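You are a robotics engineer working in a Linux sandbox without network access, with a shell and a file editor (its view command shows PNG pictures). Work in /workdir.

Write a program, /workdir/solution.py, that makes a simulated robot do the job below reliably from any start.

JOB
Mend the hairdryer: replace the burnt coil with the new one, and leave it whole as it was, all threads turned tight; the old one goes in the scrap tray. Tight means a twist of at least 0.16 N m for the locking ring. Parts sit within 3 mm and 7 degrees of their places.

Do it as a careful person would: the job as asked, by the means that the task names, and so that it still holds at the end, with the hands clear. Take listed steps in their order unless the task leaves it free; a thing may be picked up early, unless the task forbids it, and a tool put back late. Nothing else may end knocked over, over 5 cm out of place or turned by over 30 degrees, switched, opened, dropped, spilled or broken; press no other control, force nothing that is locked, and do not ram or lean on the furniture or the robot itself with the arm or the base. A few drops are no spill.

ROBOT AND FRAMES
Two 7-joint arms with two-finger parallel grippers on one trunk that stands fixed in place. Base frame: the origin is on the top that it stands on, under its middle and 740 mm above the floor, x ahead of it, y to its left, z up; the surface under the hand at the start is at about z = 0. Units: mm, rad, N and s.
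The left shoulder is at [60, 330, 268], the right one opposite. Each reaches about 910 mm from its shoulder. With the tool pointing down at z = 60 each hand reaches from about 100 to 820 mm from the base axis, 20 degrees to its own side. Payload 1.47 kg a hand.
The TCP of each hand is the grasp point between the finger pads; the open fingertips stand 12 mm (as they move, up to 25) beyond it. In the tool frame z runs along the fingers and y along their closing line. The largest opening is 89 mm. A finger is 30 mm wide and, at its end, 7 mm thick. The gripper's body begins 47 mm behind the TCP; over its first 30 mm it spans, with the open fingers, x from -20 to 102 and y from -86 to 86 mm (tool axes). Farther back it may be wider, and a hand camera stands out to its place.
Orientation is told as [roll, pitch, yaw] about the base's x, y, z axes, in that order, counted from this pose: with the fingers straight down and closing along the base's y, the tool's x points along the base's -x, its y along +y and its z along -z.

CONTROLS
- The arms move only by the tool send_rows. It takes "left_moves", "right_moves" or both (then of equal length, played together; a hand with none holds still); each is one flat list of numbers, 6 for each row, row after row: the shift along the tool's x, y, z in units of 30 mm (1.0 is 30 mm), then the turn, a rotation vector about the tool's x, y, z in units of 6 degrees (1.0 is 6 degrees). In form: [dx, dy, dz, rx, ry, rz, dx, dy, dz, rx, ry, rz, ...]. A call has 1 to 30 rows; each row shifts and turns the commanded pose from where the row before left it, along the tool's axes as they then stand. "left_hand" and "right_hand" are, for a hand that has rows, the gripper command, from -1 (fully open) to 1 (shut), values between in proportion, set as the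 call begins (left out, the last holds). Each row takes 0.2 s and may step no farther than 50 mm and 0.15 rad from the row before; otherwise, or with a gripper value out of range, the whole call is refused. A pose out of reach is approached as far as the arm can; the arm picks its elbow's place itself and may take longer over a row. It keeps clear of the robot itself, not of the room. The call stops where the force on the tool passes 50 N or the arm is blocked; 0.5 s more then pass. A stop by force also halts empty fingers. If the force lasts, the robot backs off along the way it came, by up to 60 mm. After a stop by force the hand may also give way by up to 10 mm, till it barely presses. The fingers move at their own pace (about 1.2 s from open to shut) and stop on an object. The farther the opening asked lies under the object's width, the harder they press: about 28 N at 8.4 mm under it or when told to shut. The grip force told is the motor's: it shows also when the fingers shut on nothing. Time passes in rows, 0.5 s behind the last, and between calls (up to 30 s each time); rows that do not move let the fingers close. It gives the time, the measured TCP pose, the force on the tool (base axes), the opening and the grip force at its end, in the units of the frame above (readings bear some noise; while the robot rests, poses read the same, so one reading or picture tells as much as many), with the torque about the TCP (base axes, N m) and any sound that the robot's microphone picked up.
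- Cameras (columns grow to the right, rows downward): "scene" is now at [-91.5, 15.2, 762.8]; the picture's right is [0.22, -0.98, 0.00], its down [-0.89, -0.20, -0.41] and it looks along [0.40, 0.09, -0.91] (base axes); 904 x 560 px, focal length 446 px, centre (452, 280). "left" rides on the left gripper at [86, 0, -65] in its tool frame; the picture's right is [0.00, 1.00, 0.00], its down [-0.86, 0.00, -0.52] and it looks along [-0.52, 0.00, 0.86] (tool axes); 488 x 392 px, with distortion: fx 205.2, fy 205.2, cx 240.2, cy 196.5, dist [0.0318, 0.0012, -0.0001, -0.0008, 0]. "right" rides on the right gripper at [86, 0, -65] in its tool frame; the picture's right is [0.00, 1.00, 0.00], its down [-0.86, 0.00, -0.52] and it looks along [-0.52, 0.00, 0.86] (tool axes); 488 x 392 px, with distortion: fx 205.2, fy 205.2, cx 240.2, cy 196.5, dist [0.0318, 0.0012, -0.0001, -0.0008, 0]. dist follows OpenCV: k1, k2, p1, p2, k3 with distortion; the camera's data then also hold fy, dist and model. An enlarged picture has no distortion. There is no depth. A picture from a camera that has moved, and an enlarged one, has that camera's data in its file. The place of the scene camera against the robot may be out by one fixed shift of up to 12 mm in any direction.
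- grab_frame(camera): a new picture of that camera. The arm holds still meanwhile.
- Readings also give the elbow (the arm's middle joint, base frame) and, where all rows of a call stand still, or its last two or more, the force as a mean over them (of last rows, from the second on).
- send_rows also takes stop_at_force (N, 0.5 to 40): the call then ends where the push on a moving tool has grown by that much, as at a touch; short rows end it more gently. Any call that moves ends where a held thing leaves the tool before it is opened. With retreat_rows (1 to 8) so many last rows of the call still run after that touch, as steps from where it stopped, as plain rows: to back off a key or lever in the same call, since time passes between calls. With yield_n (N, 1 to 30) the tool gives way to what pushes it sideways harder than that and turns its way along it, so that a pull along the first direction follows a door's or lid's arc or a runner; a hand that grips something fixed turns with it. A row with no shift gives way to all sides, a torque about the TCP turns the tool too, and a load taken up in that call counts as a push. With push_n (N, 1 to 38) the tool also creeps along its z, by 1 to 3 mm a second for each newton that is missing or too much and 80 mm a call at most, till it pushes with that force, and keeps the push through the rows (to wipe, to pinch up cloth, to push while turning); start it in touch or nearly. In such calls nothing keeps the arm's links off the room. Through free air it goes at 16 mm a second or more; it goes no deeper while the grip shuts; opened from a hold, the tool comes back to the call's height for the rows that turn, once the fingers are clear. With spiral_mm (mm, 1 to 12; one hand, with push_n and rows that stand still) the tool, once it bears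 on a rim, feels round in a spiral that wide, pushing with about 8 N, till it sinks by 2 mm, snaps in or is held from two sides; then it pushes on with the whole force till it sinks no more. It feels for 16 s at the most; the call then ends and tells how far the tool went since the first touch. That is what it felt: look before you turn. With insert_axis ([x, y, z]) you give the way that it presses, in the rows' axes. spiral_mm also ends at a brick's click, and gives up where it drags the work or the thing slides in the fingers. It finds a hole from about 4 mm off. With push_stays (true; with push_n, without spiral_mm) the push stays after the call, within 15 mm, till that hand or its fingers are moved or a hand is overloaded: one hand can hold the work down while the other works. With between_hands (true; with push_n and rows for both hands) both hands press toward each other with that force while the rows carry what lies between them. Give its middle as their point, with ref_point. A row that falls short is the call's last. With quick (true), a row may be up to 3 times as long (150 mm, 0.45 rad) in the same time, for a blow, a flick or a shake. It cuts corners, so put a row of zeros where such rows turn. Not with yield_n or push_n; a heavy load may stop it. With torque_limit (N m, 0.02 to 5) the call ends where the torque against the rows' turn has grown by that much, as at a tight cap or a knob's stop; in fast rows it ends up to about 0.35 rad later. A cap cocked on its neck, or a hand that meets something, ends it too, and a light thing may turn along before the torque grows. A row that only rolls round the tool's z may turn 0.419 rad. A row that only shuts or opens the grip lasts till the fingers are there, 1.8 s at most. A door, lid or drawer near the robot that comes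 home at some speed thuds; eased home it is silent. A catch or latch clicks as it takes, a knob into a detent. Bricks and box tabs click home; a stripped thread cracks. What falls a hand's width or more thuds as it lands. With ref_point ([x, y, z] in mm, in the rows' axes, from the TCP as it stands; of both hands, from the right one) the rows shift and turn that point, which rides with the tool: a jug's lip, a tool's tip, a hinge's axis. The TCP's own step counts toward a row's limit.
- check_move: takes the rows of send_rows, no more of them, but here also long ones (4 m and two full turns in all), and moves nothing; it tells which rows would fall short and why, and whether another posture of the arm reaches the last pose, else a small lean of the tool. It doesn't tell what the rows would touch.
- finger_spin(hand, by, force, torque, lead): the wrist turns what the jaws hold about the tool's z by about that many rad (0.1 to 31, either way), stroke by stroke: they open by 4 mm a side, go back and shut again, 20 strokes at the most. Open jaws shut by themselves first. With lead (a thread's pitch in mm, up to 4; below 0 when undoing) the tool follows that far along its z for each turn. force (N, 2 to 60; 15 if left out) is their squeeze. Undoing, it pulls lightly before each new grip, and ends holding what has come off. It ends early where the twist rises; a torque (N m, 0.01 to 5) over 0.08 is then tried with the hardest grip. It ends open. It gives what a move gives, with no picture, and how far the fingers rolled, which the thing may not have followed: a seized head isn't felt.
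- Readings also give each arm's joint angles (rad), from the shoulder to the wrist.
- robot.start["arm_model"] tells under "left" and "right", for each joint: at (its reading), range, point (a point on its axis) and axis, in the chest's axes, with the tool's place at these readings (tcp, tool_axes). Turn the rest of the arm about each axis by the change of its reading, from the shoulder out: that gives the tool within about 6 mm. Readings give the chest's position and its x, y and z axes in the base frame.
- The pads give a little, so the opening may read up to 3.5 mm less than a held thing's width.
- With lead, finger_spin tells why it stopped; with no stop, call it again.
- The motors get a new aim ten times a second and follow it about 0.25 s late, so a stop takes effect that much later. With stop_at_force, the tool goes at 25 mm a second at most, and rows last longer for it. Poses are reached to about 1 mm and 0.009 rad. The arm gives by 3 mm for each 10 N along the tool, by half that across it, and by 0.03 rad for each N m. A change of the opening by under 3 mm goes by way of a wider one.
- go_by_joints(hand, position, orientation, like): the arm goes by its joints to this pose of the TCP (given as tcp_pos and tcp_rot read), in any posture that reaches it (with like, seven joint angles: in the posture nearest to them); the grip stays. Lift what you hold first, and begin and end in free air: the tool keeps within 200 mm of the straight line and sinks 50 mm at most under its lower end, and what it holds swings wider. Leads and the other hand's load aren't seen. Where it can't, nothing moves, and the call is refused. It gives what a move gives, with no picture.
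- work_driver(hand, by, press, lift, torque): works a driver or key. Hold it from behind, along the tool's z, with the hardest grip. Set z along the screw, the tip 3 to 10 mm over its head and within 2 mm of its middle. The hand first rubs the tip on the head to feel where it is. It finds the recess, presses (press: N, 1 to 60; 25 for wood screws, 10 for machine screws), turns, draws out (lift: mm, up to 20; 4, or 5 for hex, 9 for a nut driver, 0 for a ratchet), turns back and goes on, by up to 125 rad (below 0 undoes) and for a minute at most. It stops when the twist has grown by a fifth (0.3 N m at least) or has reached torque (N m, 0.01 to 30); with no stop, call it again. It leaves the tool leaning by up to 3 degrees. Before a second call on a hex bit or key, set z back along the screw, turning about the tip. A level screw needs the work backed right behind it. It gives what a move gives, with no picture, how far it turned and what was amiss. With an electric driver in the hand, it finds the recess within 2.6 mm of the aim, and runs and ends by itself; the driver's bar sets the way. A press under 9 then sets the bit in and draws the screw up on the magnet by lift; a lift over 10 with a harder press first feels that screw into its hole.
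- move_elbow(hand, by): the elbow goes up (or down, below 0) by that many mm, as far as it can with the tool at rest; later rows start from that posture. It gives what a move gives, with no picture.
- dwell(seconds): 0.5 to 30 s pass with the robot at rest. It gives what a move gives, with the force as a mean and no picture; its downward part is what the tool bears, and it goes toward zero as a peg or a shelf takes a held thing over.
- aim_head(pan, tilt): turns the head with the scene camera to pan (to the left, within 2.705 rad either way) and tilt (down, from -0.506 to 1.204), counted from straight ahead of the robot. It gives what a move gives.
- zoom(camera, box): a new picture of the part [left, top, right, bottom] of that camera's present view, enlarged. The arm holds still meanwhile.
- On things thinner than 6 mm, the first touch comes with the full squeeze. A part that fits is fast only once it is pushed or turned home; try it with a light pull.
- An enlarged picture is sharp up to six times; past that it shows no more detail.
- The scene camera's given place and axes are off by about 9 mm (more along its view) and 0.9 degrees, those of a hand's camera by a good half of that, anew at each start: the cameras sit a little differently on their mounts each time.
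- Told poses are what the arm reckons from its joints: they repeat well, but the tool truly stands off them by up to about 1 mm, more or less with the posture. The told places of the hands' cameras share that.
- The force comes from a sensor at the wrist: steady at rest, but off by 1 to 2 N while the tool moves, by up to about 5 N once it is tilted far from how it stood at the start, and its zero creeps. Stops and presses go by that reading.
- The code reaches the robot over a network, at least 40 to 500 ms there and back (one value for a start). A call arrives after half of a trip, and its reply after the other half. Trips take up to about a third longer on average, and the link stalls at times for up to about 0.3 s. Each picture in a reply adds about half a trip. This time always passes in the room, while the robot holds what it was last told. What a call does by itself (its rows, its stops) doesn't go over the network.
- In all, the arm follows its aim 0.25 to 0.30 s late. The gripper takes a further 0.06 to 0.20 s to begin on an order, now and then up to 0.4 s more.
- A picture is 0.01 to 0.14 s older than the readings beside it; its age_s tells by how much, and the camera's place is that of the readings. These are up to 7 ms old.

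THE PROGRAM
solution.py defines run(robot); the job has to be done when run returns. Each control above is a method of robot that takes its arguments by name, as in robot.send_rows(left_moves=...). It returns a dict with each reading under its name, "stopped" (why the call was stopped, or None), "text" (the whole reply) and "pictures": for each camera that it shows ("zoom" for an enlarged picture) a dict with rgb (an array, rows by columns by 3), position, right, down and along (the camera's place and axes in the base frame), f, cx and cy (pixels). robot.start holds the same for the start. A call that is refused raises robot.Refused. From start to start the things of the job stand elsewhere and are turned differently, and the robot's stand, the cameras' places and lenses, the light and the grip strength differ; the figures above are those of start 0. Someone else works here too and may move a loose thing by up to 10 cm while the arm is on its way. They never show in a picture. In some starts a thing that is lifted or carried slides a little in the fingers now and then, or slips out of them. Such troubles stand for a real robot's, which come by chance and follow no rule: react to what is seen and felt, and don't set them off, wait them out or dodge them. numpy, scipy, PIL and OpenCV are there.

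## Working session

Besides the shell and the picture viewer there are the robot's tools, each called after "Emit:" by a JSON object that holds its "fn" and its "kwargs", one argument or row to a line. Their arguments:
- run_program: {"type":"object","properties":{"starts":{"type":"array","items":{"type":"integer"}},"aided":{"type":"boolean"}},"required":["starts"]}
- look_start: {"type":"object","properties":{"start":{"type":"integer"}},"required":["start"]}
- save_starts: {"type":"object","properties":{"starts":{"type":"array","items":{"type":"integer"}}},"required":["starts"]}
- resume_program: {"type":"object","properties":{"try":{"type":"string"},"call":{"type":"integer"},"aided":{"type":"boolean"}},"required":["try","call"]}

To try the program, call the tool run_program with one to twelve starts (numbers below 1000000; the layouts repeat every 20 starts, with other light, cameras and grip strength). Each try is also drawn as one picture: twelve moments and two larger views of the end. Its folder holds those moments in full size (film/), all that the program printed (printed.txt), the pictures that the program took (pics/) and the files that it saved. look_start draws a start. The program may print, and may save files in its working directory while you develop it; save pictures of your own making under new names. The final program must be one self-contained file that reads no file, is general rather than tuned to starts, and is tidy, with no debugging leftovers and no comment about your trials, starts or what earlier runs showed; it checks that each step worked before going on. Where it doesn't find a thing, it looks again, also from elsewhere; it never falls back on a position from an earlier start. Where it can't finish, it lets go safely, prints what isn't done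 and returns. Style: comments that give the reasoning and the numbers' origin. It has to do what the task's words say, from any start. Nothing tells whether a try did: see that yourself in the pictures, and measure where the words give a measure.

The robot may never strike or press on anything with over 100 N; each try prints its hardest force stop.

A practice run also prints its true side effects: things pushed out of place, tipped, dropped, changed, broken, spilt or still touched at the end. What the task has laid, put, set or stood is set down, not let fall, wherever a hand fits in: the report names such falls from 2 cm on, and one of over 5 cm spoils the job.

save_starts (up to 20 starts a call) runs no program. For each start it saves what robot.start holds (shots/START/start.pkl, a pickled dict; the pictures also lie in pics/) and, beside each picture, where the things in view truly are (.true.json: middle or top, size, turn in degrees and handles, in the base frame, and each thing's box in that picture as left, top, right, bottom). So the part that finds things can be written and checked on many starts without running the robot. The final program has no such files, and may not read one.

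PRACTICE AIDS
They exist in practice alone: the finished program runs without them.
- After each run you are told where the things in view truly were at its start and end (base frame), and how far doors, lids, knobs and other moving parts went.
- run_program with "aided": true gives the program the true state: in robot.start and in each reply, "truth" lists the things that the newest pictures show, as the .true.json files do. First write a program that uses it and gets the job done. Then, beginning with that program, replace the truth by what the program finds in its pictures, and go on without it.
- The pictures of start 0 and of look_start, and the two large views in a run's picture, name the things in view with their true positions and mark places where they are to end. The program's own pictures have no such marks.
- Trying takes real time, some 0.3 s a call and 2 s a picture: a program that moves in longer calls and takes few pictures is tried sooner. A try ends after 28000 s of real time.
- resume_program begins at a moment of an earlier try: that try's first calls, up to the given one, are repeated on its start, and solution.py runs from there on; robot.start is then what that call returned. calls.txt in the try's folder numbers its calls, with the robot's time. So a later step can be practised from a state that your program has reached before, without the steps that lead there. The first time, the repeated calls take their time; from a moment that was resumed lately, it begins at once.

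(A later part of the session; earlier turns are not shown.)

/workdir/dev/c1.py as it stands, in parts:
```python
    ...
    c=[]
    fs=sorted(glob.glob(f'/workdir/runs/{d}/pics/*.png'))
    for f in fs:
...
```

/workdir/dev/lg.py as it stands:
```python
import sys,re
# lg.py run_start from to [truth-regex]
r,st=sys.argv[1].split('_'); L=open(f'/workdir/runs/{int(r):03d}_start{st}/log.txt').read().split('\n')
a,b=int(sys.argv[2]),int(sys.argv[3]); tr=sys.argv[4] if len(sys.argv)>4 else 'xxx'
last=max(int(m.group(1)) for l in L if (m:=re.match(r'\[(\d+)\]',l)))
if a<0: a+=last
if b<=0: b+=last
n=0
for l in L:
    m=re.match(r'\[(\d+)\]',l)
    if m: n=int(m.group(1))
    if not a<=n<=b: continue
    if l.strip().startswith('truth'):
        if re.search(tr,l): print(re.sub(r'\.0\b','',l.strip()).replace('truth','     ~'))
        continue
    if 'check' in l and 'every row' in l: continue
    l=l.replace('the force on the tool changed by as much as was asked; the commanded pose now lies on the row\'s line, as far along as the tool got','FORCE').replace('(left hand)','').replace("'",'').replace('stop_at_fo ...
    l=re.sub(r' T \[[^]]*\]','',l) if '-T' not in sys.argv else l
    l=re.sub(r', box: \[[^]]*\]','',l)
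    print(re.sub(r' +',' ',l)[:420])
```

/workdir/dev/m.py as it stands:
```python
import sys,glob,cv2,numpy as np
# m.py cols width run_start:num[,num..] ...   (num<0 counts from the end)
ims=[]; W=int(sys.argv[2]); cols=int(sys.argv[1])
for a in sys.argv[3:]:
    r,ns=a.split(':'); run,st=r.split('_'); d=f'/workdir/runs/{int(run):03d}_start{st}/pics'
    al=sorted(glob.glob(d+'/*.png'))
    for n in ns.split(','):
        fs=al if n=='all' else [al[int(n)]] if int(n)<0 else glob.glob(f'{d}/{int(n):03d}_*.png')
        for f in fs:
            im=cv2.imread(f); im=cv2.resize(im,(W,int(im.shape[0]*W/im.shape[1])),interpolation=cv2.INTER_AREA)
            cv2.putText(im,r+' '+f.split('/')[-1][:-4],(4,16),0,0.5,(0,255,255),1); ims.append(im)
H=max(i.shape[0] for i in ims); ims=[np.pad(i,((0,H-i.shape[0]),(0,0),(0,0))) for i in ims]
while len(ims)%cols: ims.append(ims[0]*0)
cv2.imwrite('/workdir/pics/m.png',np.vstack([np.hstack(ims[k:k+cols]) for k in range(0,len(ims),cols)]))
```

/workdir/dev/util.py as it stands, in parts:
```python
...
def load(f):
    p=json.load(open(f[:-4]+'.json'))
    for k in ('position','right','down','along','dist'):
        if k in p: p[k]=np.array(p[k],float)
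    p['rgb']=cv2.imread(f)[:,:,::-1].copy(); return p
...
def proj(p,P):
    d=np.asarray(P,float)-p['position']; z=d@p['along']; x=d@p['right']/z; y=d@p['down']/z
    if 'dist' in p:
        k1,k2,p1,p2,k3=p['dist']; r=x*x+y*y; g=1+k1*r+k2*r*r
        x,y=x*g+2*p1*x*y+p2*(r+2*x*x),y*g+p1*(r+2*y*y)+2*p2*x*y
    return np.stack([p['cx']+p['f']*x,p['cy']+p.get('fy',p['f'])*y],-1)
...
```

```bash
cd /workdir && python3 dev/st.py 39; python3 dev/lg.py 039_64 98 260 | cut -c1-250 | grep -v "check approach" | head -150
```

```text
039_start57 minscore 0.55 res [0.3, 0.9, 0.1, 0.1] touch [65, 53, 61, 102, 101, 163, 140] spir 0 F 8 [] chk 67 oor 0 creep 1 []
039_start58 minscore 0.58 res [0.7, 0.3, 0.3, 0.3] touch [65, 53, 61, 102, 107, 163, 140] spir 0 F 9 [] chk 45 oor 0 creep 2 []
039_start59 minscore 0.49 res [0.8, 0.8, 0.1, 0.1] touch [65, 52, 61, 102, 102, 163, 140] spir 0 F 14 [] chk 45 oor 0 creep 7 []
039_start60 minscore 0.64 res [0.4, 0.7, 0.1, 0.1] touch [65, 52, 61, 57, 102, 102, 163, 140] spir 0 F 9 [] chk 71 oor 0 creep 2 []
039_start61 minscore 0.56 res [0.8, 0.5, 0.2, 0.2] touch [64, 53, 61, 57, 102, 101, 163, 140] spir 0 F 5 [] chk 51 oor 0 creep 1 []
039_start62 minscore 0.64 res [0.8, 0.2, 0.2, 0.2] touch [65, 53, 61, 102, 102, 163, 140] spir 0 F 6 [] chk 45 oor 0 creep 3 []
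039_start63 minscore 0.53 res [1.4, 0.9, 0.0, 0.0] touch [65, 53, 61, 102, 102, 163, 140] spir 0 F 11 [] chk 45 oor 0 creep 3 []
039_start64 minscore 0.05 res [0.0] touch [64, 52, 61, 102] spir 1 F 5 [] chk 54 oor 0 creep 0 ['Once more: the rear shell caught on its way up.', 'Once more: the motor stack slipped from the fingers.', 'Stopped: the motor stack is not to be seen anywhere.', 'Not done: put back heat shield, motor and fan; put on ']
039_start65 minscore 0.55 res [0.8, 1.4, 0.1, 0.1] touch [64, 53, 62, 56, 102, 101, 163, 140] spir 0 F 6 [] chk 51 oor 0 creep 1 []
039_start66 minscore 0.63 res [1.1, 0.2, 0.1, 0.1] touch [65, 53, 61, 102, 102, 163, 141] spir 0 F 5 [] chk 45 oor 0 creep 3 []
039_start68 minscore 0.57 res [0.7, 1.0, 0.1, 0.1] touch [66, 52, 61, 102, 102, 162, 141] spir 0 F 6 [] chk 45 oor 0 creep 9 []
[98] set_aside/take n=1 t=168.6 [349.3 172.8 190.7] [ 0. -0.2 151.5] F [-0.4, -0.1, -0.2] gap 73.7 0.1 
[99] set_aside/take n=11 {saf: 5} t=171.4 [349.1 172.8 139.4] [ 0. -0.2 151.5] F [-0.2, -0.3, -0.2] gap 73.7 0.1 
[100] set_aside/take/set_gap n=1 {g: 0.12} t=172.7 [350. 173.2 139.6] [ -0.3 0.2 151.5] F [-0.3, -0.3, 0.0] gap 48.5 22.0 
[101] set_aside/take n=22 {saf: 12} t=175.0 [349.7 173.5 168.8] [ -0.3 0.2 151.5] F [-0.1, 0.0, -0.6] gap 48.5 22.0 STOP stopped in row 9 : FORCE 
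[102] set_aside/take/lower_and_open n=30 {saf: 4} t=176.5 [350.4 173.2 159.9] [ 0.4 0.1 151.5] F [-0.5, -0.2, 0.7] gap 48.5 22.0 STOP stopped in row 5 : FORCE 
[103] take/lower_and_open/set_gap n=1 {g: -0.63} t=177.7 [350.4 173.3 159.9] [ 0.4 0.1 151.5] F [-0.2, -0.1, -0.1] gap 72.7 0.0 
[104] set_aside/take/lower_and_open n=5 t=179.3 [349.9 173.3 229.8] [ -0.3 0.2 151.5] F [-0.1, -0.4, -0.2] gap 72.7 0.1 
PRINT Once more: the rear shell caught on its way up.
[105] recover/set_gap n=1 {g: -0.66} t=180.7 [350. 173.2 229.7] [ -0.3 0.1 151.5] F [-0.1, -0.4, -0.2] gap 73.7 0.0 
[107] find/hover/go n=2 t=181.7 [349.5 172.8 198.9] [ -0.3 0.1 151.5] F [-0.4, -0.4, 0.0] gap 73.7 0.0 
[108] zoom find/look_for/zoom {left}
 match grille_shade 0.86 [349.52 173.27 153. ] 0
[109] set_aside/line_up/set_gap n=1 {g: -0.66} t=182.6 [349.4 173. 199. ] [ -0.3 0.1 151.5] F [-0.3, -0.3, -0.2] gap 73.7 0.1 
[111] line_up/approach/go n=1 t=183.4 [349.6 172.9 199.1] [ 0. -0.2 151.5] F [-0.5, -0.5, -0.1] gap 73.7 0.1 
[113] zoom line_up/look_for/zoom {left}
 match grille_shade 0.85 [349.35 173.3 153. ] 0
[114] set_aside/take n=1 t=184.3 [348.7 173.8 190.9] [ 0. -0.2 152. ] F [-0.1, -0.5, -0.1] gap 73.7 0.0 
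[115] set_aside/take n=11 {saf: 5} t=187.1 [349.2 173.5 139.4] [ 0. -0.1 151.5] F [-0.2, -0.4, -0.1] gap 73.7 0.0 
[116] set_aside/take/set_gap n=1 {g: 0.12} t=188.5 [349.2 173.5 139.5] [ 0. -0.1 151.5] F [-0.1, -0.4, 0.2] gap 48.5 21.3 
[117] set_aside/take n=22 {saf: 12} t=193.4 [349.1 173.9 248. ] [ 0. 0. 151.5] F [-0.2, -0.4, -0.5] gap 48.5 21.2 
[119] put/approach/go n=14 t=196.9 [417.6 271.6 105.3] [ -0.1 0.2 151.6] F [0.0, -0.2, -0.2] gap 48.5 21.8 
[121] set_aside/put/lower n=15 {saf: 4} t=200.7 [417.2 271.3 64.4] [ -0.1 0.2 151.5] F [-0.4, -0.5, 0.6] gap 48.5 21.2 STOP stopped in row 15 : FORCE 
[122] set_aside/put/set_gap n=1 {g: -0.66} t=201.8 [417.3 271.3 64.3] [ -0.1 0.2 151.5] F [-0.3, -0.5, 0.1] gap 73.7 0.1 
[123] set_aside/put n=4 t=203.2 [417. 272.9 124. ] [ 0.1 0.1 151.5] F [-0.2, -0.3, -0.1] gap 73.7 0.2 
[124] zoom stands_at/look_for/zoom {left}
 match grille_shade 0.84 [417.46 271.08 78. ] 0
[126] find/hover/go n=7 t=205.3 [350. 172.4 191.5] [ 0.1 0. 151.5] F [-0.2, -0.4, 0.0] gap 73.7 0.1 
[127] zoom find/look_for/zoom {left}
 match fan_shade 0.74 [349.57 173.4 145. ] 0
[128] set_aside/line_up/set_gap n=1 {g: -0.46} t=206.4 [350.1 172.6 191.5] [ 0.2 0. 151.5] F [-0.2, -0.6, 0.2] gap 64.3 0.1 
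[130] line_up/approach/go n=1 t=207.3 [349.9 173.9 191.5] [ 0.2 0. 152. ] F [-0.2, -0.4, 0.2] gap 64.3 0.1 
[132] zoom line_up/look_for/zoom {left}
 match fan_shade 0.72 [349.43 173.33 145. ] 0
[133] set_aside/take n=1 t=208.2 [350. 173.4 183. ] [ 0.2 0. 151.5] F [-0.1, -0.3, 0.2] gap 64.3 0.1 
[134] set_aside/take n=17 {saf: 5} t=212.1 [349.4 173.2 101.4] [ 0.2 0. 151.5] F [-0.1, -0.1, 0.2] gap 64.3 0.1 
[135] set_aside/take/set_gap n=1 {g: 0.33} t=213.5 [349.4 173.2 101.5] [ 0.2 0. 151.5] F [-0.2, 0.1, 0.5] gap 40.1 23.1 
[136] set_aside/take n=3 {saf: 12} t=214.7 [349.2 173.8 113.8] [ 0.2 0. 151.5] F [0.0, -0.4, -0.9] gap 40.1 22.8 
[137] set_aside/take n=3 {saf: 12} t=215.8 [349.5 172.8 126.1] [ -0.3 -0.2 152. ] F [-0.3, -0.2, -1.0] gap 40.1 22.6 
[138] set_aside/take n=3 {saf: 12} t=217.0 [349. 173.6 137.6] [ -0.1 0. 151.6] F [-0.2, -0.2, -0.9] gap 40.1 22.8 
[139] set_aside/take n=3 {saf: 12} t=218.2 [350.1 172.9 150.2] [ -0.1 0. 151.6] F [0.0, -0.5, -0.9] gap 40.1 22.9 
[140] set_aside/take n=3 {saf: 12} t=219.3 [349.4 173.4 161.9] [ -0.1 0. 151.6] F [-0.3, -0.4, -0.7] gap 40.1 22.5 
[141] set_aside/take n=3 {saf: 12} t=220.5 [349.8 173.6 174. ] [ -0.1 0. 151.6] F [-0.2, -0.5, -0.6] gap 40.1 22.6 
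[143] put/approach/go n=15 t=224.2 [288.2 299.1 77.9] [ 0.2 0. 151.6] F [-0.3, -0.1, -0.9] gap 40.1 23.0 
[145] set_aside/put/lower n=10 {saf: 4} t=226.9 [288.1 298.9 52.4] [ 0.2 0. 151.6] F [-0.5, -0.4, 0.3] gap 40.1 22.7 STOP stopped in row 10 : FORCE 
[146] set_aside/put/set_gap n=1 {g: -0.46} t=228.2 [288.1 298.9 52.3] [ 0.2 0. 151.6] F [-0.1, -0.5, -0.1] gap 65.3 0.0 
[147] set_aside/put n=6 t=230.0 [288.6 298.7 142. ] [ -0.3 -0.1 151.6] F [-0.1, -0.3, -0.2] gap 65.3 0.1 
[148] zoom stands_at/look_for/zoom {left}
 match fan_shade 0.73 [288.4 298.85 96. ] 0
[150] find_tray/hover/go n=19 t=234.5 [153.2 -93.7 219.7] [ 0.1 -0.1 102.3] F [-0.4, -0.3, -0.1] gap 65.3 0.1 
[151] grab_frame scrap/find_tray/picture {left}
[153] find/hover/go n=14 t=238.0 [349.8 173.1 145.7] [ 0.1 0. 111.7] F [-0.1, -0.3, 0.2] gap 65.3 0.1 
[154] zoom find/look_for/zoom {left}
 match star_shade 0.68 [349.69 173.25 99. ] 44
[155] scrap/line_up/set_gap n=1 {g: -0.28} t=239.1 [349.8 173.2 144.9] [ 0.1 0. 111.7] F [-0.1, -0.4, 0.2] gap 57.1 0.0 
[157] line_up/approach/go n=7 t=241.2 [349.9 173. 144.5] [ 0. 0.2 151.4] F [-0.3, -0.5, 0.1] gap 57.1 0.0 
[159] zoom line_up/look_for/zoom {left}
 match star_shade 0.65 [349.39 173.4 99. ] 44
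[160] scrap/take n=1 t=242.1 [349.2 173.4 137.4] [ 0. 0.2 151.3] F [-0.3, -0.5, 0.0] gap 57.1 0.0 
[161] scrap/take n=8 {saf: 5} t=244.2 [349.6 173.6 101.3] [ 0. 0.2 151.9] F [-0.1, -0.1, 0.0] gap 57.1 0.0 
[162] scrap/take/set_gap n=1 {g: 0.51} t=245.6 [349.5 173.6 101.3] [ 0. 0.2 151.9] F [-0.3, -0.3, 0.0] gap 32.4 21.7 
[163] scrap/take n=11 {saf: 12} t=248.4 [349.6 173.3 153.2] [ 0. 0.2 151.9] F [-0.2, -0.5, -0.4] gap 31.9 21.4 
[165] put/approach/go n=30 t=255.0 [152.2 -98.2 99.2] [ -0.1 -0.1 151.4] F [0.0, -0.3, -0.2] gap 31.9 21.0 
[166] put/approach/go n=1 t=255.8 [152.1 -98.2 84.5] [ -0.1 -0.1 151.4] F [-0.6, -0.1, -0.6] gap 31.9 21.3 
[168] scrap/put/lower n=10 {saf: 4} t=258.6 [152.7 -99.4 60.6] [ -0.1 0. 151.4] F [-0.1, -0.2, 0.4] gap 31.9 21.6 STOP stopped in row 10 : FORCE 
[169] scrap/put/set_gap n=1 {g: -0.28} t=259.9 [152.5 -98.9 60.6] [ -0.1 0. 151.7] F [-0.3, 0.0, 0.0] gap 57.1 0.1 
[170] scrap/put n=3 t=261.1 [151.8 -98.1 104.5] [ 0. 0. 151.7] F [-0.6, -0.4, 0.2] gap 57.1 0.0 
[171] zoom stands_at/look_for/zoom {left}
 match star_shade 0.71 [152.53 -99.86 58. ] 48
[173] find_tray/hover/go n=11 t=264.0 [152.8 -98.4 219.8] [ 0.3 0. 102.4] F [-0.2, -0.5, 0.4] gap 57.1 0.1 
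[174] grab_frame scrap/find_tray/picture {left}
[176] find/hover/go n=2 t=265.1 [ 152.6 -100. 198.1] [ 0.3 0. 102.4] F [-0.1, 0.1, 0.3] gap 57.1 0.0 
[177] zoom find/look_for/zoom {left}
 match star_shade 0.82 [152.14 -99.47 58. ] 48
[179] find/hover/go n=12 t=268.4 [248. 191.9 193.7] [ -0.1 0. 103.4] F [-0.4, -0.2, 0.1] gap 57.1 0.0 
[180] zoom find/look_for/zoom {left}
 match star_shade 0.72 [246.07 192.74 54. ] 0
[181] fit/line_up/set_gap n=1 {g: -0.28} t=269.5 [248.2 192.1 193.9] [ -0.1 0. 103.4] F [-0.2, -0.5, -0.1] gap 57.1 0.0 
[183] line_up/approach/go n=10 t=272.2 [245.5 193. 100.1] [ -0.1 -0.1 143.5] F [-0.3, 0.0, 0.1] gap 57.1 0.1 
[185] zoom line_up/look_for/zoom {left}
 match star_shade 0.57 [245.82 192.81 54. ] 4
[186] fit/take n=1 t=273.1 [246.2 192.7 92.5] [ 0. 0.1 143.5] F [-0.2, -0.4, 0.4] gap 57.1 0.0 
[187] fit/take n=8 {saf: 5} t=275.3 [245.7 193. 56.7] [ 0. 0. 143.5] F [-0.1, -0.2, 0.2] gap 57.1 0.0 
[188] fit/take/set_gap n=1 {g: 0.51} t=276.6 [245.6 193. 56.7] [ 0. 0.1 143.7] F [-0.3, -0.3, 0.5] gap 32.4 21.8 
[189] fit/take n=5 {saf: 12} t=278.2 [246.2 192.9 77.9] [ 0. 0.1 143.8] F [-0.1, -0.3, -0.4] gap 32.4 22.2 
[191] put/approach/go n=14 t=281.7 [349.7 173.3 155.5] [ -0.1 0.2 -176.4] F [-0.5, -0.3, -0.5] gap 32.4 22.1 
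[193] fit/put/lower n=20 {saf: 4} t=286.4 [349. 172.7 101.8] [ -0.1 -0.3 -176.4] F [-0.3, 0.0, 0.8] gap 32.4 22.3 STOP stopped in row 20 : FORCE 
[194] fit/put/set_gap n=1 {g: -0.28} t=287.6 [348.9 172.7 101.8] [ -0.1 -0.3 -176.4] F [-0.2, -0.3, 0.1] gap 57.1 0.0 
[195] fit/put n=3 t=288.8 [349.8 173.4 144.7] [ 0.1 0.1 -176.4] F [-0.5, -0.5, 0.1] gap 57.1 0.2 
[196] zoom stands_at/look_for/zoom {left}
 match star_shade 0.71 [349.09 172.59 99. ] 40
[198] find/hover/go n=9 t=291.3 [288.5 299.4 235.4] [ 0.2 0. 172.4] F [-0.4, -0.4, 0.2] gap 57.1 0.0 
[199] zoom find/look_for/zoom {left}
 match fan_shade 0.61 [288.81 298.28 96. ] 0
[200] fit/line_up/set_gap n=1 {g: -0.46} t=292.4 [288.6 299.3 235.4] [ 0.2 0. 172.4] F [-0.2, -0.4, 0.1] gap 65.3 0.0 
[202] line_up/approach/go n=9 t=294.9 [288.4 298.2 141.4] [ 0.2 0. 142.3] F [-0.2, -0.3, 0.1] gap 65.3 0.2 
[204] zoom line_up/look_for/zoom {left}
 match fan_shade 0.72 [288.36 299.35 96. ] 0
[205] fit/take n=1 t=295.8 [288.5 299.9 133.7] [ 0.1 0.1 142.3] F [-0.4, -0.1, 0.1] gap 65.3 0.1 
[206] fit/take n=17 {saf: 5} t=299.9 [288.6 299.6 52.7] [ 0.1 0.2 142.3] F [-0.4, -0.2, 0.6] gap 65.3 0.0 
[207] fit/take/set_gap n=1 {g: 0.33} t=301.3 [288.5 299.6 53. ] [ 0.1 0.2 141.8] F [-0.3, -0.6, 0.6] gap 40.8 22.4 
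[208] fit/take n=3 {saf: 12} t=302.5 [288.7 299.7 63.9] [ -0.2 -0.2 141.9] F [-0.5, 0.0, -0.6] gap 40.8 22.6 
[209] fit/take n=3 {saf: 12} t=303.6 [288.4 299.1 75.1] [ -0.2 -0.2 141.8] F [-0.3, -0.2, -0.6] gap 40.8 22.6 
[211] put/approach/go n=14 t=307.1 [348.6 172.9 177.2] [ 0. 0.4 142.3] F [0.1, -0.2, -0.3] gap 36.5 23.1 
PRINT Once more: the motor stack slipped from the fingers.
[212] recover n=25 {saf: 4} t=312.3 [350.2 172.5 113.2] [ 0. 0.1 142. ] F [-0.2, -0.3, 0.7] gap 36.5 23.4 STOP stopped in row 24 : FORCE 
[213] recover/feel_for_hole n=2 {push_n: 4, spiral_mm: 2} t=329.5 [349.6 170.5 113.5] [ -0.2 0.3 141.2] F [0.5, 0.3, 3.1] gap 36.5 23.6 the left tool went since the first touch: [-0.8, -1.6, -0.1]
[214] recover/lower_and_open n=30 {saf: 4} t=330.5 [349.8 170.5 113.5] [ 0. 0.2 141.8] F [-0.3, -0.2, 1.3] gap 36.5 23.3 STOP stopped in row 2 : FORCE 
[215] recover/lower_and_open/set_gap n=1 {g: -0.36} t=331.7 [349.8 170.5 113.4] [ 0. 0.2 142.3] F [-0.2, -0.5, 0.2] gap 60.5 0.0 
[216] recover/lower_and_open n=5 t=333.2 [349.4 170.4 183.2] [ 0. 0.3 142.3] F [-0.1, -0.1, 0.0] gap 60.5 0.1 
[217] recover/set_gap n=1 {g: -0.46} t=334.2 [349.5 170.2 183.1] [ 0.4 0. 142.3] F [-0.2, 0.0, 0.0] gap 65.3 0.1 
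[219] square_up/approach/go n=7 t=336.2 [349.2 173. 190.8] [ 0.1 0. 106.9] F [-0.1, -0.4, 0.2] gap 65.3 0.0 
[221] recover/square_up n=30 {saf: 5} t=342.9 [349.3 172.7 100.9] [ 0.1 -0.1 106.4] F [-0.2, 0.0, 0.3] gap 65.3 0.1 
[222] recover/square_up n=2 {saf: 5} t=343.8 [349. 173.1 95.2] [ 0.1 0. 106.5] F [-0.1, -0.1, 0.4] gap 65.3 0.0 
[224] find/hover/go n=5 t=345.4 [349.6 173.2 190.6] [ 0.3 0.1 111.5] F [-0.2, -0.2, 0.3] gap 65.3 0.0 
[225] zoom find/look_for/zoom {left}
 match fan_shade 0.05 [357.88 166.95 145. ] 0
[227] find/hover/go n=3 t=346.7 [349.6 172.9 236. ] [ -0.1 0.1 111.5] F [-0.2, -0.2, 0.0] gap 65.3 0.1 
[228] zoom find/look_for/zoom {left}
 match fan_shade 0.32 [350.81 173.96 96. ] 0
[230] head_looks/travel/go n=20 t=351.5 [370.2 399.9 350.4] [ -0.1 0. -135.2] F [-0.3, -0.3, 0.1] gap 65.3 0.1 
[231] find/places/head_looks n=0 {pan: 0.22, tilt: 1.15} t=352.5 [370.3 399.8 350.3] [ -0.1 0. -135. ] F [-0.2, -0.3, 0.1] gap 65.3 0.0 
[232] grab_frame places/head_looks/picture {scene}
[233] zoom places/scan_for/zoom {scene}
 match fan_shade 0.27 [196.98 86.4 96. ] 0
[234] zoom places/scan_for/zoom {scene}
 match fan_shade 0.61 [366.81 170.54 96. ] 0
[235] zoom places/scan_for/zoom {scene}
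 match fan_shade 0.20 [600.27 71.29 96. ] 0
[236] zoom places/scan_for/zoom {scene}
 match fan_shade 0.18 [ 89.55 269.38 96. ] 0
[237] zoom places/scan_for/zoom {scene}
 match fan_shade 0.16 [335.23 444.76 96. ] 0
[238] zoom places/scan_for/zoom {scene}
 match fan_shade 0.13 [420.87 255.21 96. ] 0
[239] zoom places/scan_for/zoom {scene}
 match fan_shade 0.18 [201.7 -89.5 96. ] 0
[240] zoom places/scan_for/zoom {scene}
 match fan_shade 0.21 [320.8 -0.05 96. ] 0
[241] zoom places/scan_for/zoom {scene}
 match fan_shade 0.23 [616.78 -20.54 96. ] 0
[242] zoom places/scan_for/zoom {scene}
 match fan_shade 0.13 [175.14 505.68 96. ] 0
[243] zoom places/scan_for/zoom {scene}
 match fan_shade 0.16 [335.23 444.75 96. ] 0
[244] zoom places/scan_for/zoom {scene}
 match fan_shade 0.25 [565.98 634.37 96. ] 0
[246] find/hover/go n=15 t=357.9 [367.2 170.5 235.6] [ 0. -0.2 152.6] F [-0.5, -0.2, 0.4] gap 65.3 0.0 
[247] zoom find/look_for/zoom {left}
 match fan_shade 0.33 [345.21 170.16 96. ] 0
[249] head_looks/travel/go n=8 t=360.2 [420.4 119.2 389.6] [ -0.1 -0.2 150.3] F [-0.2, -0.1, 0.0] gap 65.3 0.2 
```

View /workdir/runs/039_start64/film.png

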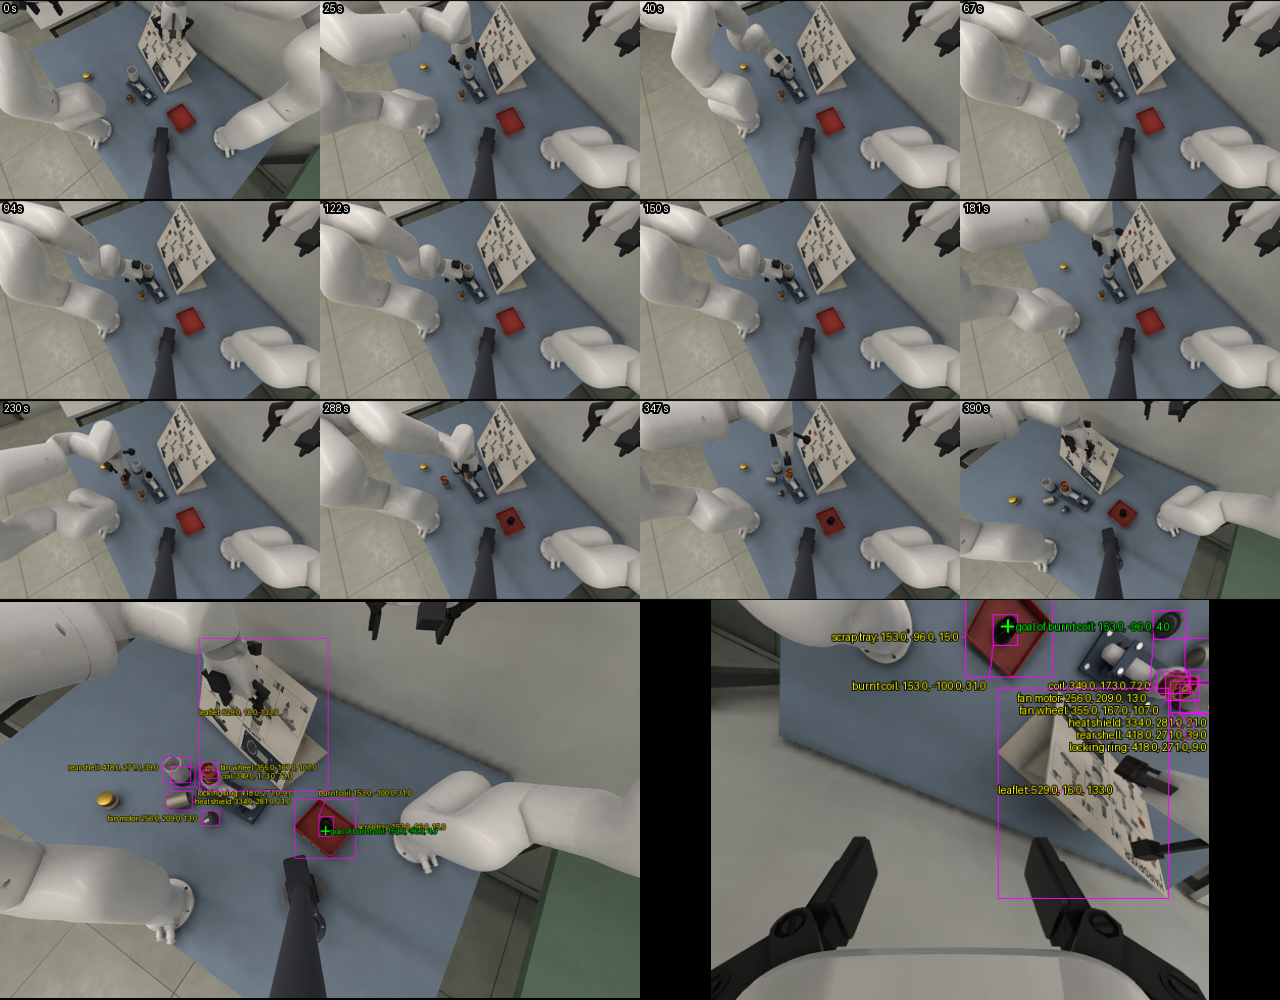

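```bash
cd /workdir && for d in runs/0{2[4-9],3[0-9]}_*; do if [ -f $d/log.txt ] && ! grep -q "^TEST" $d/log.txt; then m=$(grep -h "^PRINT" $d/log.txt | grep -v "mended\|twist of" | cut -c7-70 | tr '\n' '|' | cut -c1-220); [ -n "$m" ] && echo "$d $m"; fi; done; echo; for d in runs/0{2[4-9],3[0-9]}_*; do if [ -f $d/log.txt ] && ! grep -q "^TEST" $d/log.txt; then echo $d; fi; done | sed 's/.*start//' | sort -n | uniq | tr '\n' ' '
```

```text
runs/026_start0 Stopped: the new coil is out of reach.|Not done: fit the new coil; put back heat shield, motor and fan;|
runs/026_start20 Stopped: the new coil is out of reach.|Not done: fit the new coil; put back heat shield, motor and fan;|
runs/027_start24 Once more: the new coil slipped from the fingers.|Stopped: the new coil is not to be seen standing anywhere.|Not done: fit the new coil; put back heat shield, motor and fan;|
runs/027_start30 Stopped: there is no place in reach for the new coil.|Not done: fit the new coil; put back heat shield, motor and fan;|
runs/027_start33 Once more: the jaws did not get hold of the new coil.|
runs/028_start0 Once more: the burnt coil slipped from the fingers.|
runs/028_start30 Once more: the burnt coil slipped from the fingers.|Stopped: the arm finds no way.|Not done: put the burnt coil in the scrap tray; fit the new coil|
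runs/028_start37 Once more: the burnt coil slipped from the fingers.|Stopped: the burnt coil is not to be seen standing anywhere.|Not done: put the burnt coil in the scrap tray; fit the new coil|
runs/028_start40 Once more: the burnt coil slipped from the fingers.|Stopped: the burnt coil is not to be seen standing anywhere.|Not done: put the burnt coil in the scrap tray; fit the new coil|
runs/029_start10 TEST dropped at [ 94. 140.  85. 164. -65.]|TEST lies [101.11 143.95   0.  ] -3|TEST stands [316.88 284.64   0.  ]|TEST dropped at [398. 360.  85. 139. -65.]|TEST lies [402.99 351.45   0.  ] 324|TEST stands [316.06 285.04
runs/029_start2 TEST dropped at [334. 431.  85. 103. -65.]|TEST stands [341.56 418.69   0.  ]|
runs/029_start3 TEST dropped at [576. 189.  85.  80. -65.]|TEST lies [571.18 176.02   0.  ] 258|TEST stands [421.17 318.66   0.  ]|TEST dropped at [470. 355.  85. 186. -65.]|TEST lies [487.14 332.34   0.  ] -3|TEST stands [421.81 318.63
runs/029_start4 TEST dropped at [462. 289.  85.  88. -65.]|TEST lies [456.73 276.64   0.  ] 267|Once more: the new coil slipped from the fingers.|TEST lies [457.08 275.09   0.  ] 267|TEST stands [406.37 272.88   0.  ]|TEST dropped at [3
runs/032_start2 Once more: the motor stack slipped from the fingers.|
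runs/032_start37 Once more: the motor stack slipped from the fingers.|Stopped: the motor stack is not to be seen anywhere.|Not done: take out fan, motor and heat shield; put the burnt coi|
runs/032_start40 Once more: the motor stack does not stand as it was put.|
runs/038_start37 Once more: the burnt coil slipped from the fingers.|
runs/038_start40 Once more: the new coil is no longer where it was.|Once more: the new coil caught on its way up.|
runs/038_start53 Once more: the new coil is no longer where it was.|
runs/039_start64 Once more: the rear shell caught on its way up.|Once more: the motor stack slipped from the fingers.|Stopped: the motor stack is not to be seen anywhere.|Not done: put back heat shield, motor and fan; put on the rear s|

0 1 2 3 4 5 10 12 13 14 17 20 21 22 23 24 25 26 28 29 30 31 32 33 34 35 36 37 38 39 40 41 42 43 44 45 46 47 48 49 50 51 52 53 54 55 56 57 58 59 60 61 62 63 64 65 66 68 
```

```bash
cd /workdir && ls runs/039_start64/pics | grep png | tail -60 | tr '\n' ' '; python3 dev/m.py 3 560 39_64:225,228,234,237,247,232
```

```text
181_zoom.png 186_zoom.png 200_zoom.png 203_left.png 206_zoom.png 209_zoom.png 215_zoom.png 227_zoom.png 230_zoom.png 235_zoom.png 258_zoom.png 261_zoom.png 266_scene.png 267_zoom.png 268_zoom.png 269_zoom.png 270_zoom.png 271_zoom.png 272_zoom.png 273_zoom.png 274_zoom.png 275_zoom.png 276_zoom.png 277_zoom.png 278_zoom.png 281_zoom.png 285_scene.png 286_zoom.png 287_zoom.png 288_zoom.png 289_zoom.png 290_zoom.png 291_zoom.png 292_zoom.png 293_zoom.png 294_zoom.png 295_zoom.png 296_zoom.png 297_zoom.png 300_zoom.png 304_scene.png 305_zoom.png 306_zoom.png 307_zoom.png 308_zoom.png 309_zoom.png 310_zoom.png 311_zoom.png 312_zoom.png 313_zoom.png 314_zoom.png 315_zoom.png 316_zoom.png 319_zoom.png 322_zoom.png 325_zoom.png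 328_zoom.png 331_zoom.png 334_zoom.png 337_zoom.png Traceback (most recent call last):
  File "/workdir/dev/m.py", line 12, in <module>
    H=max(i.shape[0] for i in ims); ims=[np.pad(i,((0,H-i.shape[0]),(0,0),(0,0))) for i in ims]
ValueError: max() iterable argument is empty
```

```bash
cd /workdir && python3 dev/m.py 3 560 39_64:258,261,268,271,281,300
```

```text
(no output)
```

View /workdir/pics/m.png

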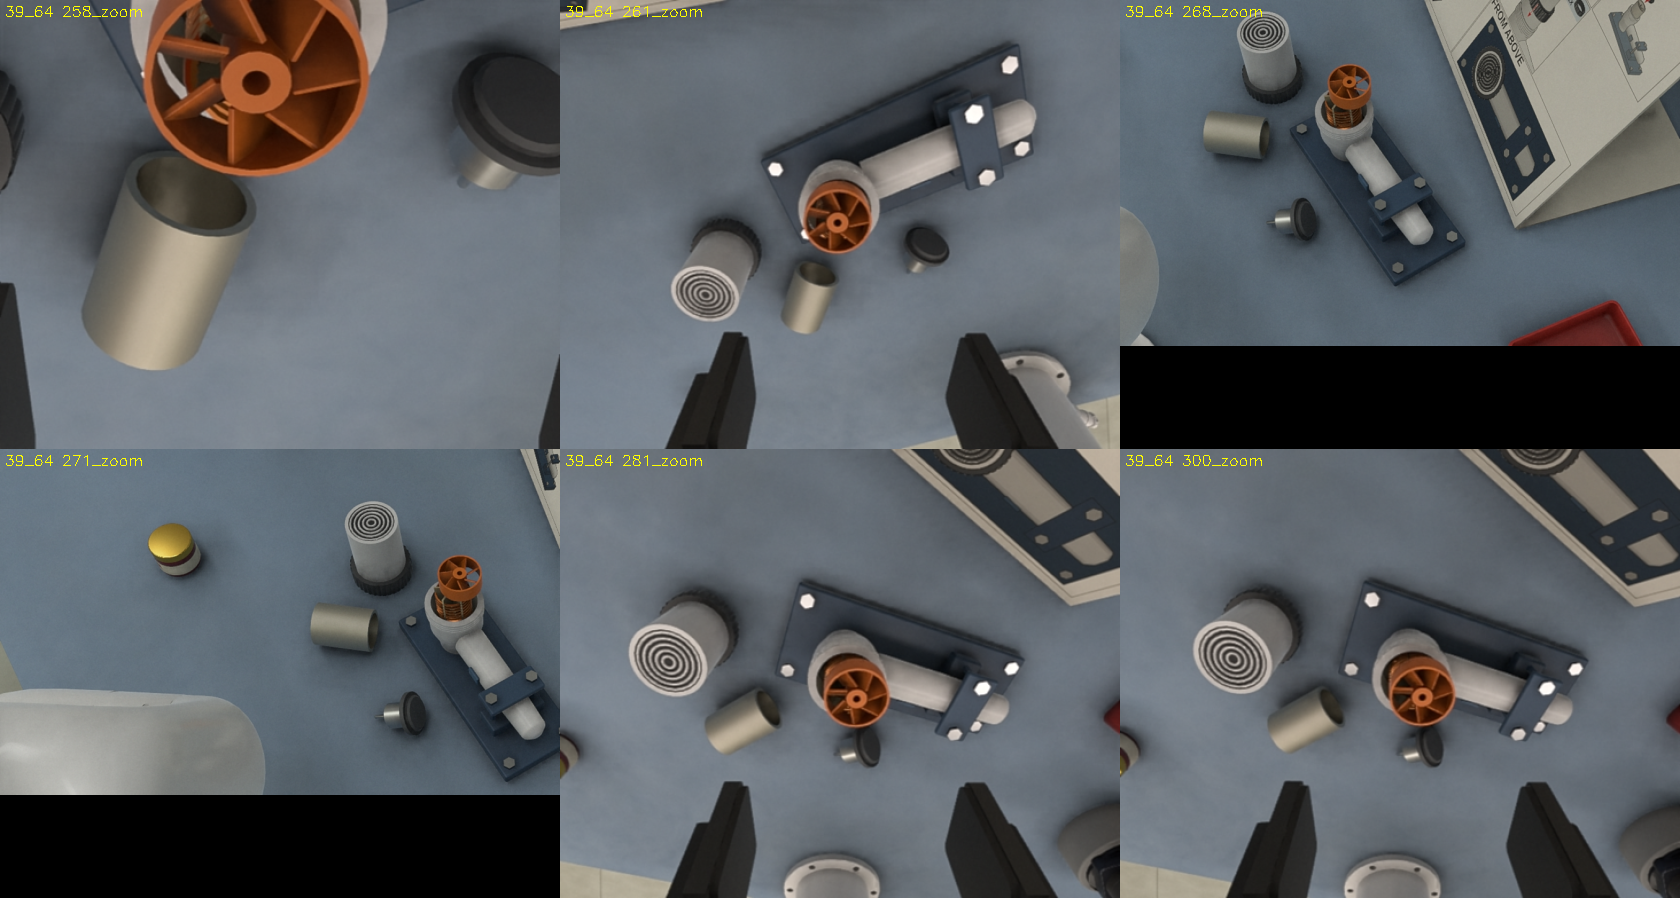

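```bash
cd /workdir && grep -h "truth fan motor\|truth fan wheel\|truth heat shield" runs/037_*/log.txt | awk '{$1=$1};1' | sort | uniq -c | sort -rn | awk '{print}' | grep -v "tilt 0.0\|tilt 0 \|tilt None\|tilt 1.0" | head -50; grep -h "truth fan motor\|truth fan wheel\|truth heat shield" runs/037_*/log.txt | awk '{$1=$1};1' | head -6; grep "^TEST" runs/037_*/log.txt | grep -v redness | cut -c1-260 | grep -B2 -A0 "\->" | tail -40
```

```text
     47 truth heat shield [515.0, 166.0, 21.0] [41.0, 41.0, 55.0] yaw -116.0 tilt 90 [-4.0, 46.0]
      1 truth heat shield [385.0, 209.0, 77.0] [41.0, 41.0, 55.0] yaw -127.0 tilt 1 [49.0, 105.0]
      1 truth fan wheel [385.0, 209.0, 253.0] [38.0, 37.0, 15.0] yaw -128.0 tilt 1 [245.0, 261.0]
      1 truth fan wheel [382.0, 210.0, 138.0] [38.0, 37.0, 15.0] yaw -129.0 tilt 1 [130.0, 146.0]
      1 truth fan motor [385.0, 208.0, 238.0] [41.0, 41.0, 46.0] yaw -105.0 tilt 1 [215.0, 262.0]
      1 truth fan motor [383.0, 210.0, 124.0] [41.0, 41.0, 46.0] yaw -124.0 tilt 1 [100.0, 147.0]
truth heat shield [385.0, 209.0, 77.0] [41.0, 41.0, 55.0] yaw -135.0 tilt 0 [49.0, 104.0]
truth fan motor [385.0, 209.0, 123.0] [41.0, 41.0, 46.0] yaw -135.0 tilt 0 [100.0, 146.0]
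truth fan wheel [385.0, 209.0, 138.0] [38.0, 37.0, 15.0] yaw -135.0 tilt 0 [130.0, 145.0]
truth heat shield [385.0, 209.0, 77.0] [41.0, 41.0, 55.0] yaw -135.0 tilt 0 [49.0, 104.0]
truth fan motor [385.0, 209.0, 123.0] [41.0, 41.0, 46.0] yaw -135.0 tilt 0 [100.0, 146.0]
truth fan wheel [385.0, 209.0, 138.0] [38.0, 37.0, 15.0] yaw -135.0 tilt 0 [130.0, 145.0]
runs/037_start7/log.txt:TEST 2 fit down 42
runs/037_start7/log.txt:TEST drop at [386. 209. 143.]
runs/037_start7/log.txt:TEST   -> 119 s [387. 209.  49.] {'heat shield': ([386.0, 208.0, 77.0], 0), 'fan motor': ([386.0, 208.0, 123.0], 0), 'fan wheel': ([386.0, 209.0, 138.0], 0)}
runs/037_start7/log.txt:TEST 3 set_aside up 64
runs/037_start7/log.txt:TEST drop at [386. 209. 169.]
runs/037_start7/log.txt:TEST   -> 86 s [336. 317.   0.] {'heat shield': ([337.0, 318.0, 28.0], 0), 'fan motor': ([337.0, 318.0, 74.0], 0), 'fan wheel': ([337.0, 317.0, 89.0], 0)}
runs/037_start7/log.txt:TEST 4 fit up 12
runs/037_start7/log.txt:TEST drop at [337. 318.  69.]
runs/037_start7/log.txt:TEST   -> 43 s [385. 208.  49.] {'heat shield': ([386.0, 208.0, 77.0], 0), 'fan motor': ([386.0, 209.0, 123.0], 0), 'fan wheel': ([386.0, 208.0, 138.0], 0)}
runs/037_start7/log.txt:TEST 5 set_aside up 47
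runs/037_start7/log.txt:TEST drop at [385. 208. 151.]
runs/037_start7/log.txt:TEST   -> 106 s [335. 317.   0.] {'heat shield': ([334.0, 317.0, 28.0], 0), 'fan motor': ([335.0, 317.0, 74.0], 0), 'fan wheel': ([335.0, 317.0, 89.0], 0)}
runs/037_start7/log.txt:TEST 6 fit up 29
runs/037_start7/log.txt:TEST drop at [335. 317.  95.]
runs/037_start7/log.txt:TEST   -> 164 s [386. 209.  49.] {'heat shield': ([349.0, 295.0, 28.0], 0), 'fan motor': ([349.0, 295.0, 74.0], 0), 'fan wheel': ([386.0, 210.0, 107.0], 0)}
runs/037_start8/log.txt:TEST 0 fit up 9
runs/037_start8/log.txt:TEST drop at [536. 214.  65.]
runs/037_start8/log.txt:TEST   -> 35 s [421. 244.  49.] {'heat shield': ([422.0, 244.0, 77.0], 0), 'fan motor': ([422.0, 244.0, 123.0], 0), 'fan wheel': ([422.0, 244.0, 138.0], 0)}
runs/037_start8/log.txt:TEST 1 set_aside up 69
runs/037_start8/log.txt:TEST drop at [421. 244. 172.]
runs/037_start8/log.txt:TEST   -> 126 s [537. 214.   0.] {'heat shield': ([537.0, 214.0, 28.0], 0), 'fan motor': ([537.0, 214.0, 74.0], 0), 'fan wheel': ([537.0, 213.0, 89.0], 0)}
runs/037_start8/log.txt:TEST 2 fit down 49
runs/037_start8/log.txt:TEST drop at [420. 244. 149.]
runs/037_start8/log.txt:TEST   -> 103 s [421. 245.  49.] {'heat shield': ([422.0, 244.0, 77.0], 0), 'fan motor': ([422.0, 244.0, 123.0], 0), 'fan wheel': ([421.0, 244.0, 138.0], 0)}
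runs/037_start8/log.txt:TEST 3 set_aside up 40
runs/037_start8/log.txt:TEST drop at [421. 245. 144.]
runs/037_start8/log.txt:TEST   -> 189 s [536. 214.   0.] {'heat shield': ([537.0, 214.0, 28.0], 0), 'fan motor': ([536.0, 214.0, 74.0], 0), 'fan wheel': ([537.0, 213.0, 89.0], 0)}
runs/037_start8/log.txt:TEST 4 fit high 26
runs/037_start8/log.txt:TEST   -> 134 s [420. 244.  49.] {'heat shield': ([420.0, 244.0, 77.0], 0), 'fan motor': ([421.0, 244.0, 123.0], 0), 'fan wheel': ([421.0, 244.0, 138.0], 0)}
runs/037_start8/log.txt:TEST 5 set_aside up 69
runs/037_start8/log.txt:TEST drop at [420. 244. 172.]
runs/037_start8/log.txt:TEST   -> 76 s [536. 213.   0.] {'heat shield': ([537.0, 213.0, 28.0], 0), 'fan motor': ([537.0, 213.0, 74.0], 0), 'fan wheel': ([537.0, 213.0, 89.0], 0)}
runs/037_start8/log.txt:TEST 6 fit high 23
runs/037_start8/log.txt:TEST   -> 28 s [420. 244.  49.] {'heat shield': ([421.0, 244.0, 77.0], 0), 'fan motor': ([421.0, 244.0, 123.0], 0), 'fan wheel': ([421.0, 244.0, 138.0], 0)}
runs/037_start8/log.txt:TEST 7 set_aside down 25
runs/037_start8/log.txt:TEST drop at [536. 213.  77.]
runs/037_start8/log.txt:TEST   -> 37 s [535. 214.   0.] {'heat shield': ([536.0, 213.0, 28.0], 0), 'fan motor': ([536.0, 214.0, 74.0], 0), 'fan wheel': ([536.0, 214.0, 89.0], 0)}
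runs/037_start8/log.txt:TEST 8 fit up 28
runs/037_start8/log.txt:TEST drop at [535. 214.  95.]
runs/037_start8/log.txt:TEST   -> 141 s [420. 244.  49.] {'heat shield': ([503.0, 223.0, 28.0], 0), 'fan motor': ([503.0, 223.0, 74.0], 0), 'fan wheel': ([424.0, 246.0, 107.0], 0)}
```

```bash
cd /workdir && cat dev/util.py; ls runs | awk -F_ '{print $1}' | uniq -c | tr '\n' ' '; du -sh runs; df -h /workdir | tail -1; cat runs/039_start64/calls.txt | sed -n '225,245p'
```

```text
import json,glob,cv2,numpy as np,pickle
np.set_printoptions(precision=2,suppress=True,linewidth=150)
def load(f):
    p=json.load(open(f[:-4]+'.json'))
    for k in ('position','right','down','along','dist'):
        if k in p: p[k]=np.array(p[k],float)
    p['rgb']=cv2.imread(f)[:,:,::-1].copy(); return p
def runpic(run,n):
    return load(glob.glob(f'/workdir/runs/{run:03d}_*/pics/{n:03d}_*.png')[0])
def proj(p,P):
    d=np.asarray(P,float)-p['position']; z=d@p['along']; x=d@p['right']/z; y=d@p['down']/z
    if 'dist' in p:
        k1,k2,p1,p2,k3=p['dist']; r=x*x+y*y; g=1+k1*r+k2*r*r
        x,y=x*g+2*p1*x*y+p2*(r+2*x*x),y*g+p1*(r+2*y*y)+2*p2*x*y
    return np.stack([p['cx']+p['f']*x,p['cy']+p.get('fy',p['f'])*y],-1)
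def truth(i):
    T={}
    for f in glob.glob(f'/workdir/shots/{i}/pics/*.true.json'):
        for t in json.load(open(f))['things']: T[t['name']]=t
    return T
      1 002       1 003       1 004       1 005       1 006       1 007       1 008       1 009       1 010       1 011       1 012       1 013       1 014       1 015       1 016       1 017       8 018       4 019       4 020       8 021      12 022       8 023       4 024       1 025      11 026      12 027      12 028       4 029       5 030       6 031      10 032       1 033       1 034       1 035       1 036       4 037      12 038      11 039 2.6G	runs
/dev/vda        252G  4.1G   78G   5% /
225 345.5 s zoom
226 345.6 s check_move
227 346.7 s send_rows
228 346.8 s zoom
229 346.9 s check_move
230 351.5 s send_rows
231 352.5 s aim_head
232 352.6 s grab_frame
233 352.7 s zoom
234 352.8 s zoom
235 352.9 s zoom
236 353.1 s zoom
237 353.2 s zoom
238 353.4 s zoom
239 353.5 s zoom
240 353.6 s zoom
241 353.8 s zoom
242 353.9 s zoom
243 354.0 s zoom
244 354.2 s zoom
245 354.3 s check_move
```

```bash
cd /workdir && python3 - <<'E'
import sys; sys.path.insert(0,'dev')
from util import *
def crop(f,P,r,W=400):
    p=load(f); uv=proj(p,P); d=(np.array(P)-p['position'])@p['along']; h=r*p['f']/d
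    H_,W_=p['rgb'].shape[:2]
    if not(0<uv[0]<W_ and 0<uv[1]<H_): return None
    M=np.array([[W/2/h,0,W/2-uv[0]*W/2/h],[0,W/2/h,W/2-uv[1]*W/2/h]])
    im=cv2.warpAffine(p['rgb'],M,(W,W),flags=cv2.INTER_CUBIC)[:,:,::-1].copy()
    cv2.putText(im,f.split('/')[-3][-8:]+' '+f.split('/')[-1][:8]+f' {p["f"]/d:.1f}px/mm',(4,16),0,0.5,(0,255,255),1)
    return p['f']/d,im
out=[]
for d,P,n in (('039_start64',[256,209,13],255),('037_start7',[349,295,74],-90),('037_start8',[503,223,74],-90)):
    fs=sorted(glob.glob(f'runs/{d}/pics/*.png'),key=lambda f:int(f.split('/')[-1].split('_')[0]))
    fs=[f for f in fs if int(f.split('/')[-1].split('_')[0])>n] if n>0 else fs[-56:]
    c=[x for x in (crop(f,P,45) for f in fs) if x]
    c.sort(key=lambda x:-x[0]); out+=[x[1] for x in c[:4]]
cv2.imwrite('pics/m.png',np.vstack([np.hstack(out[k:k+4]) for k in range(0,12,4)]))
E
```

```text
(no output)
```

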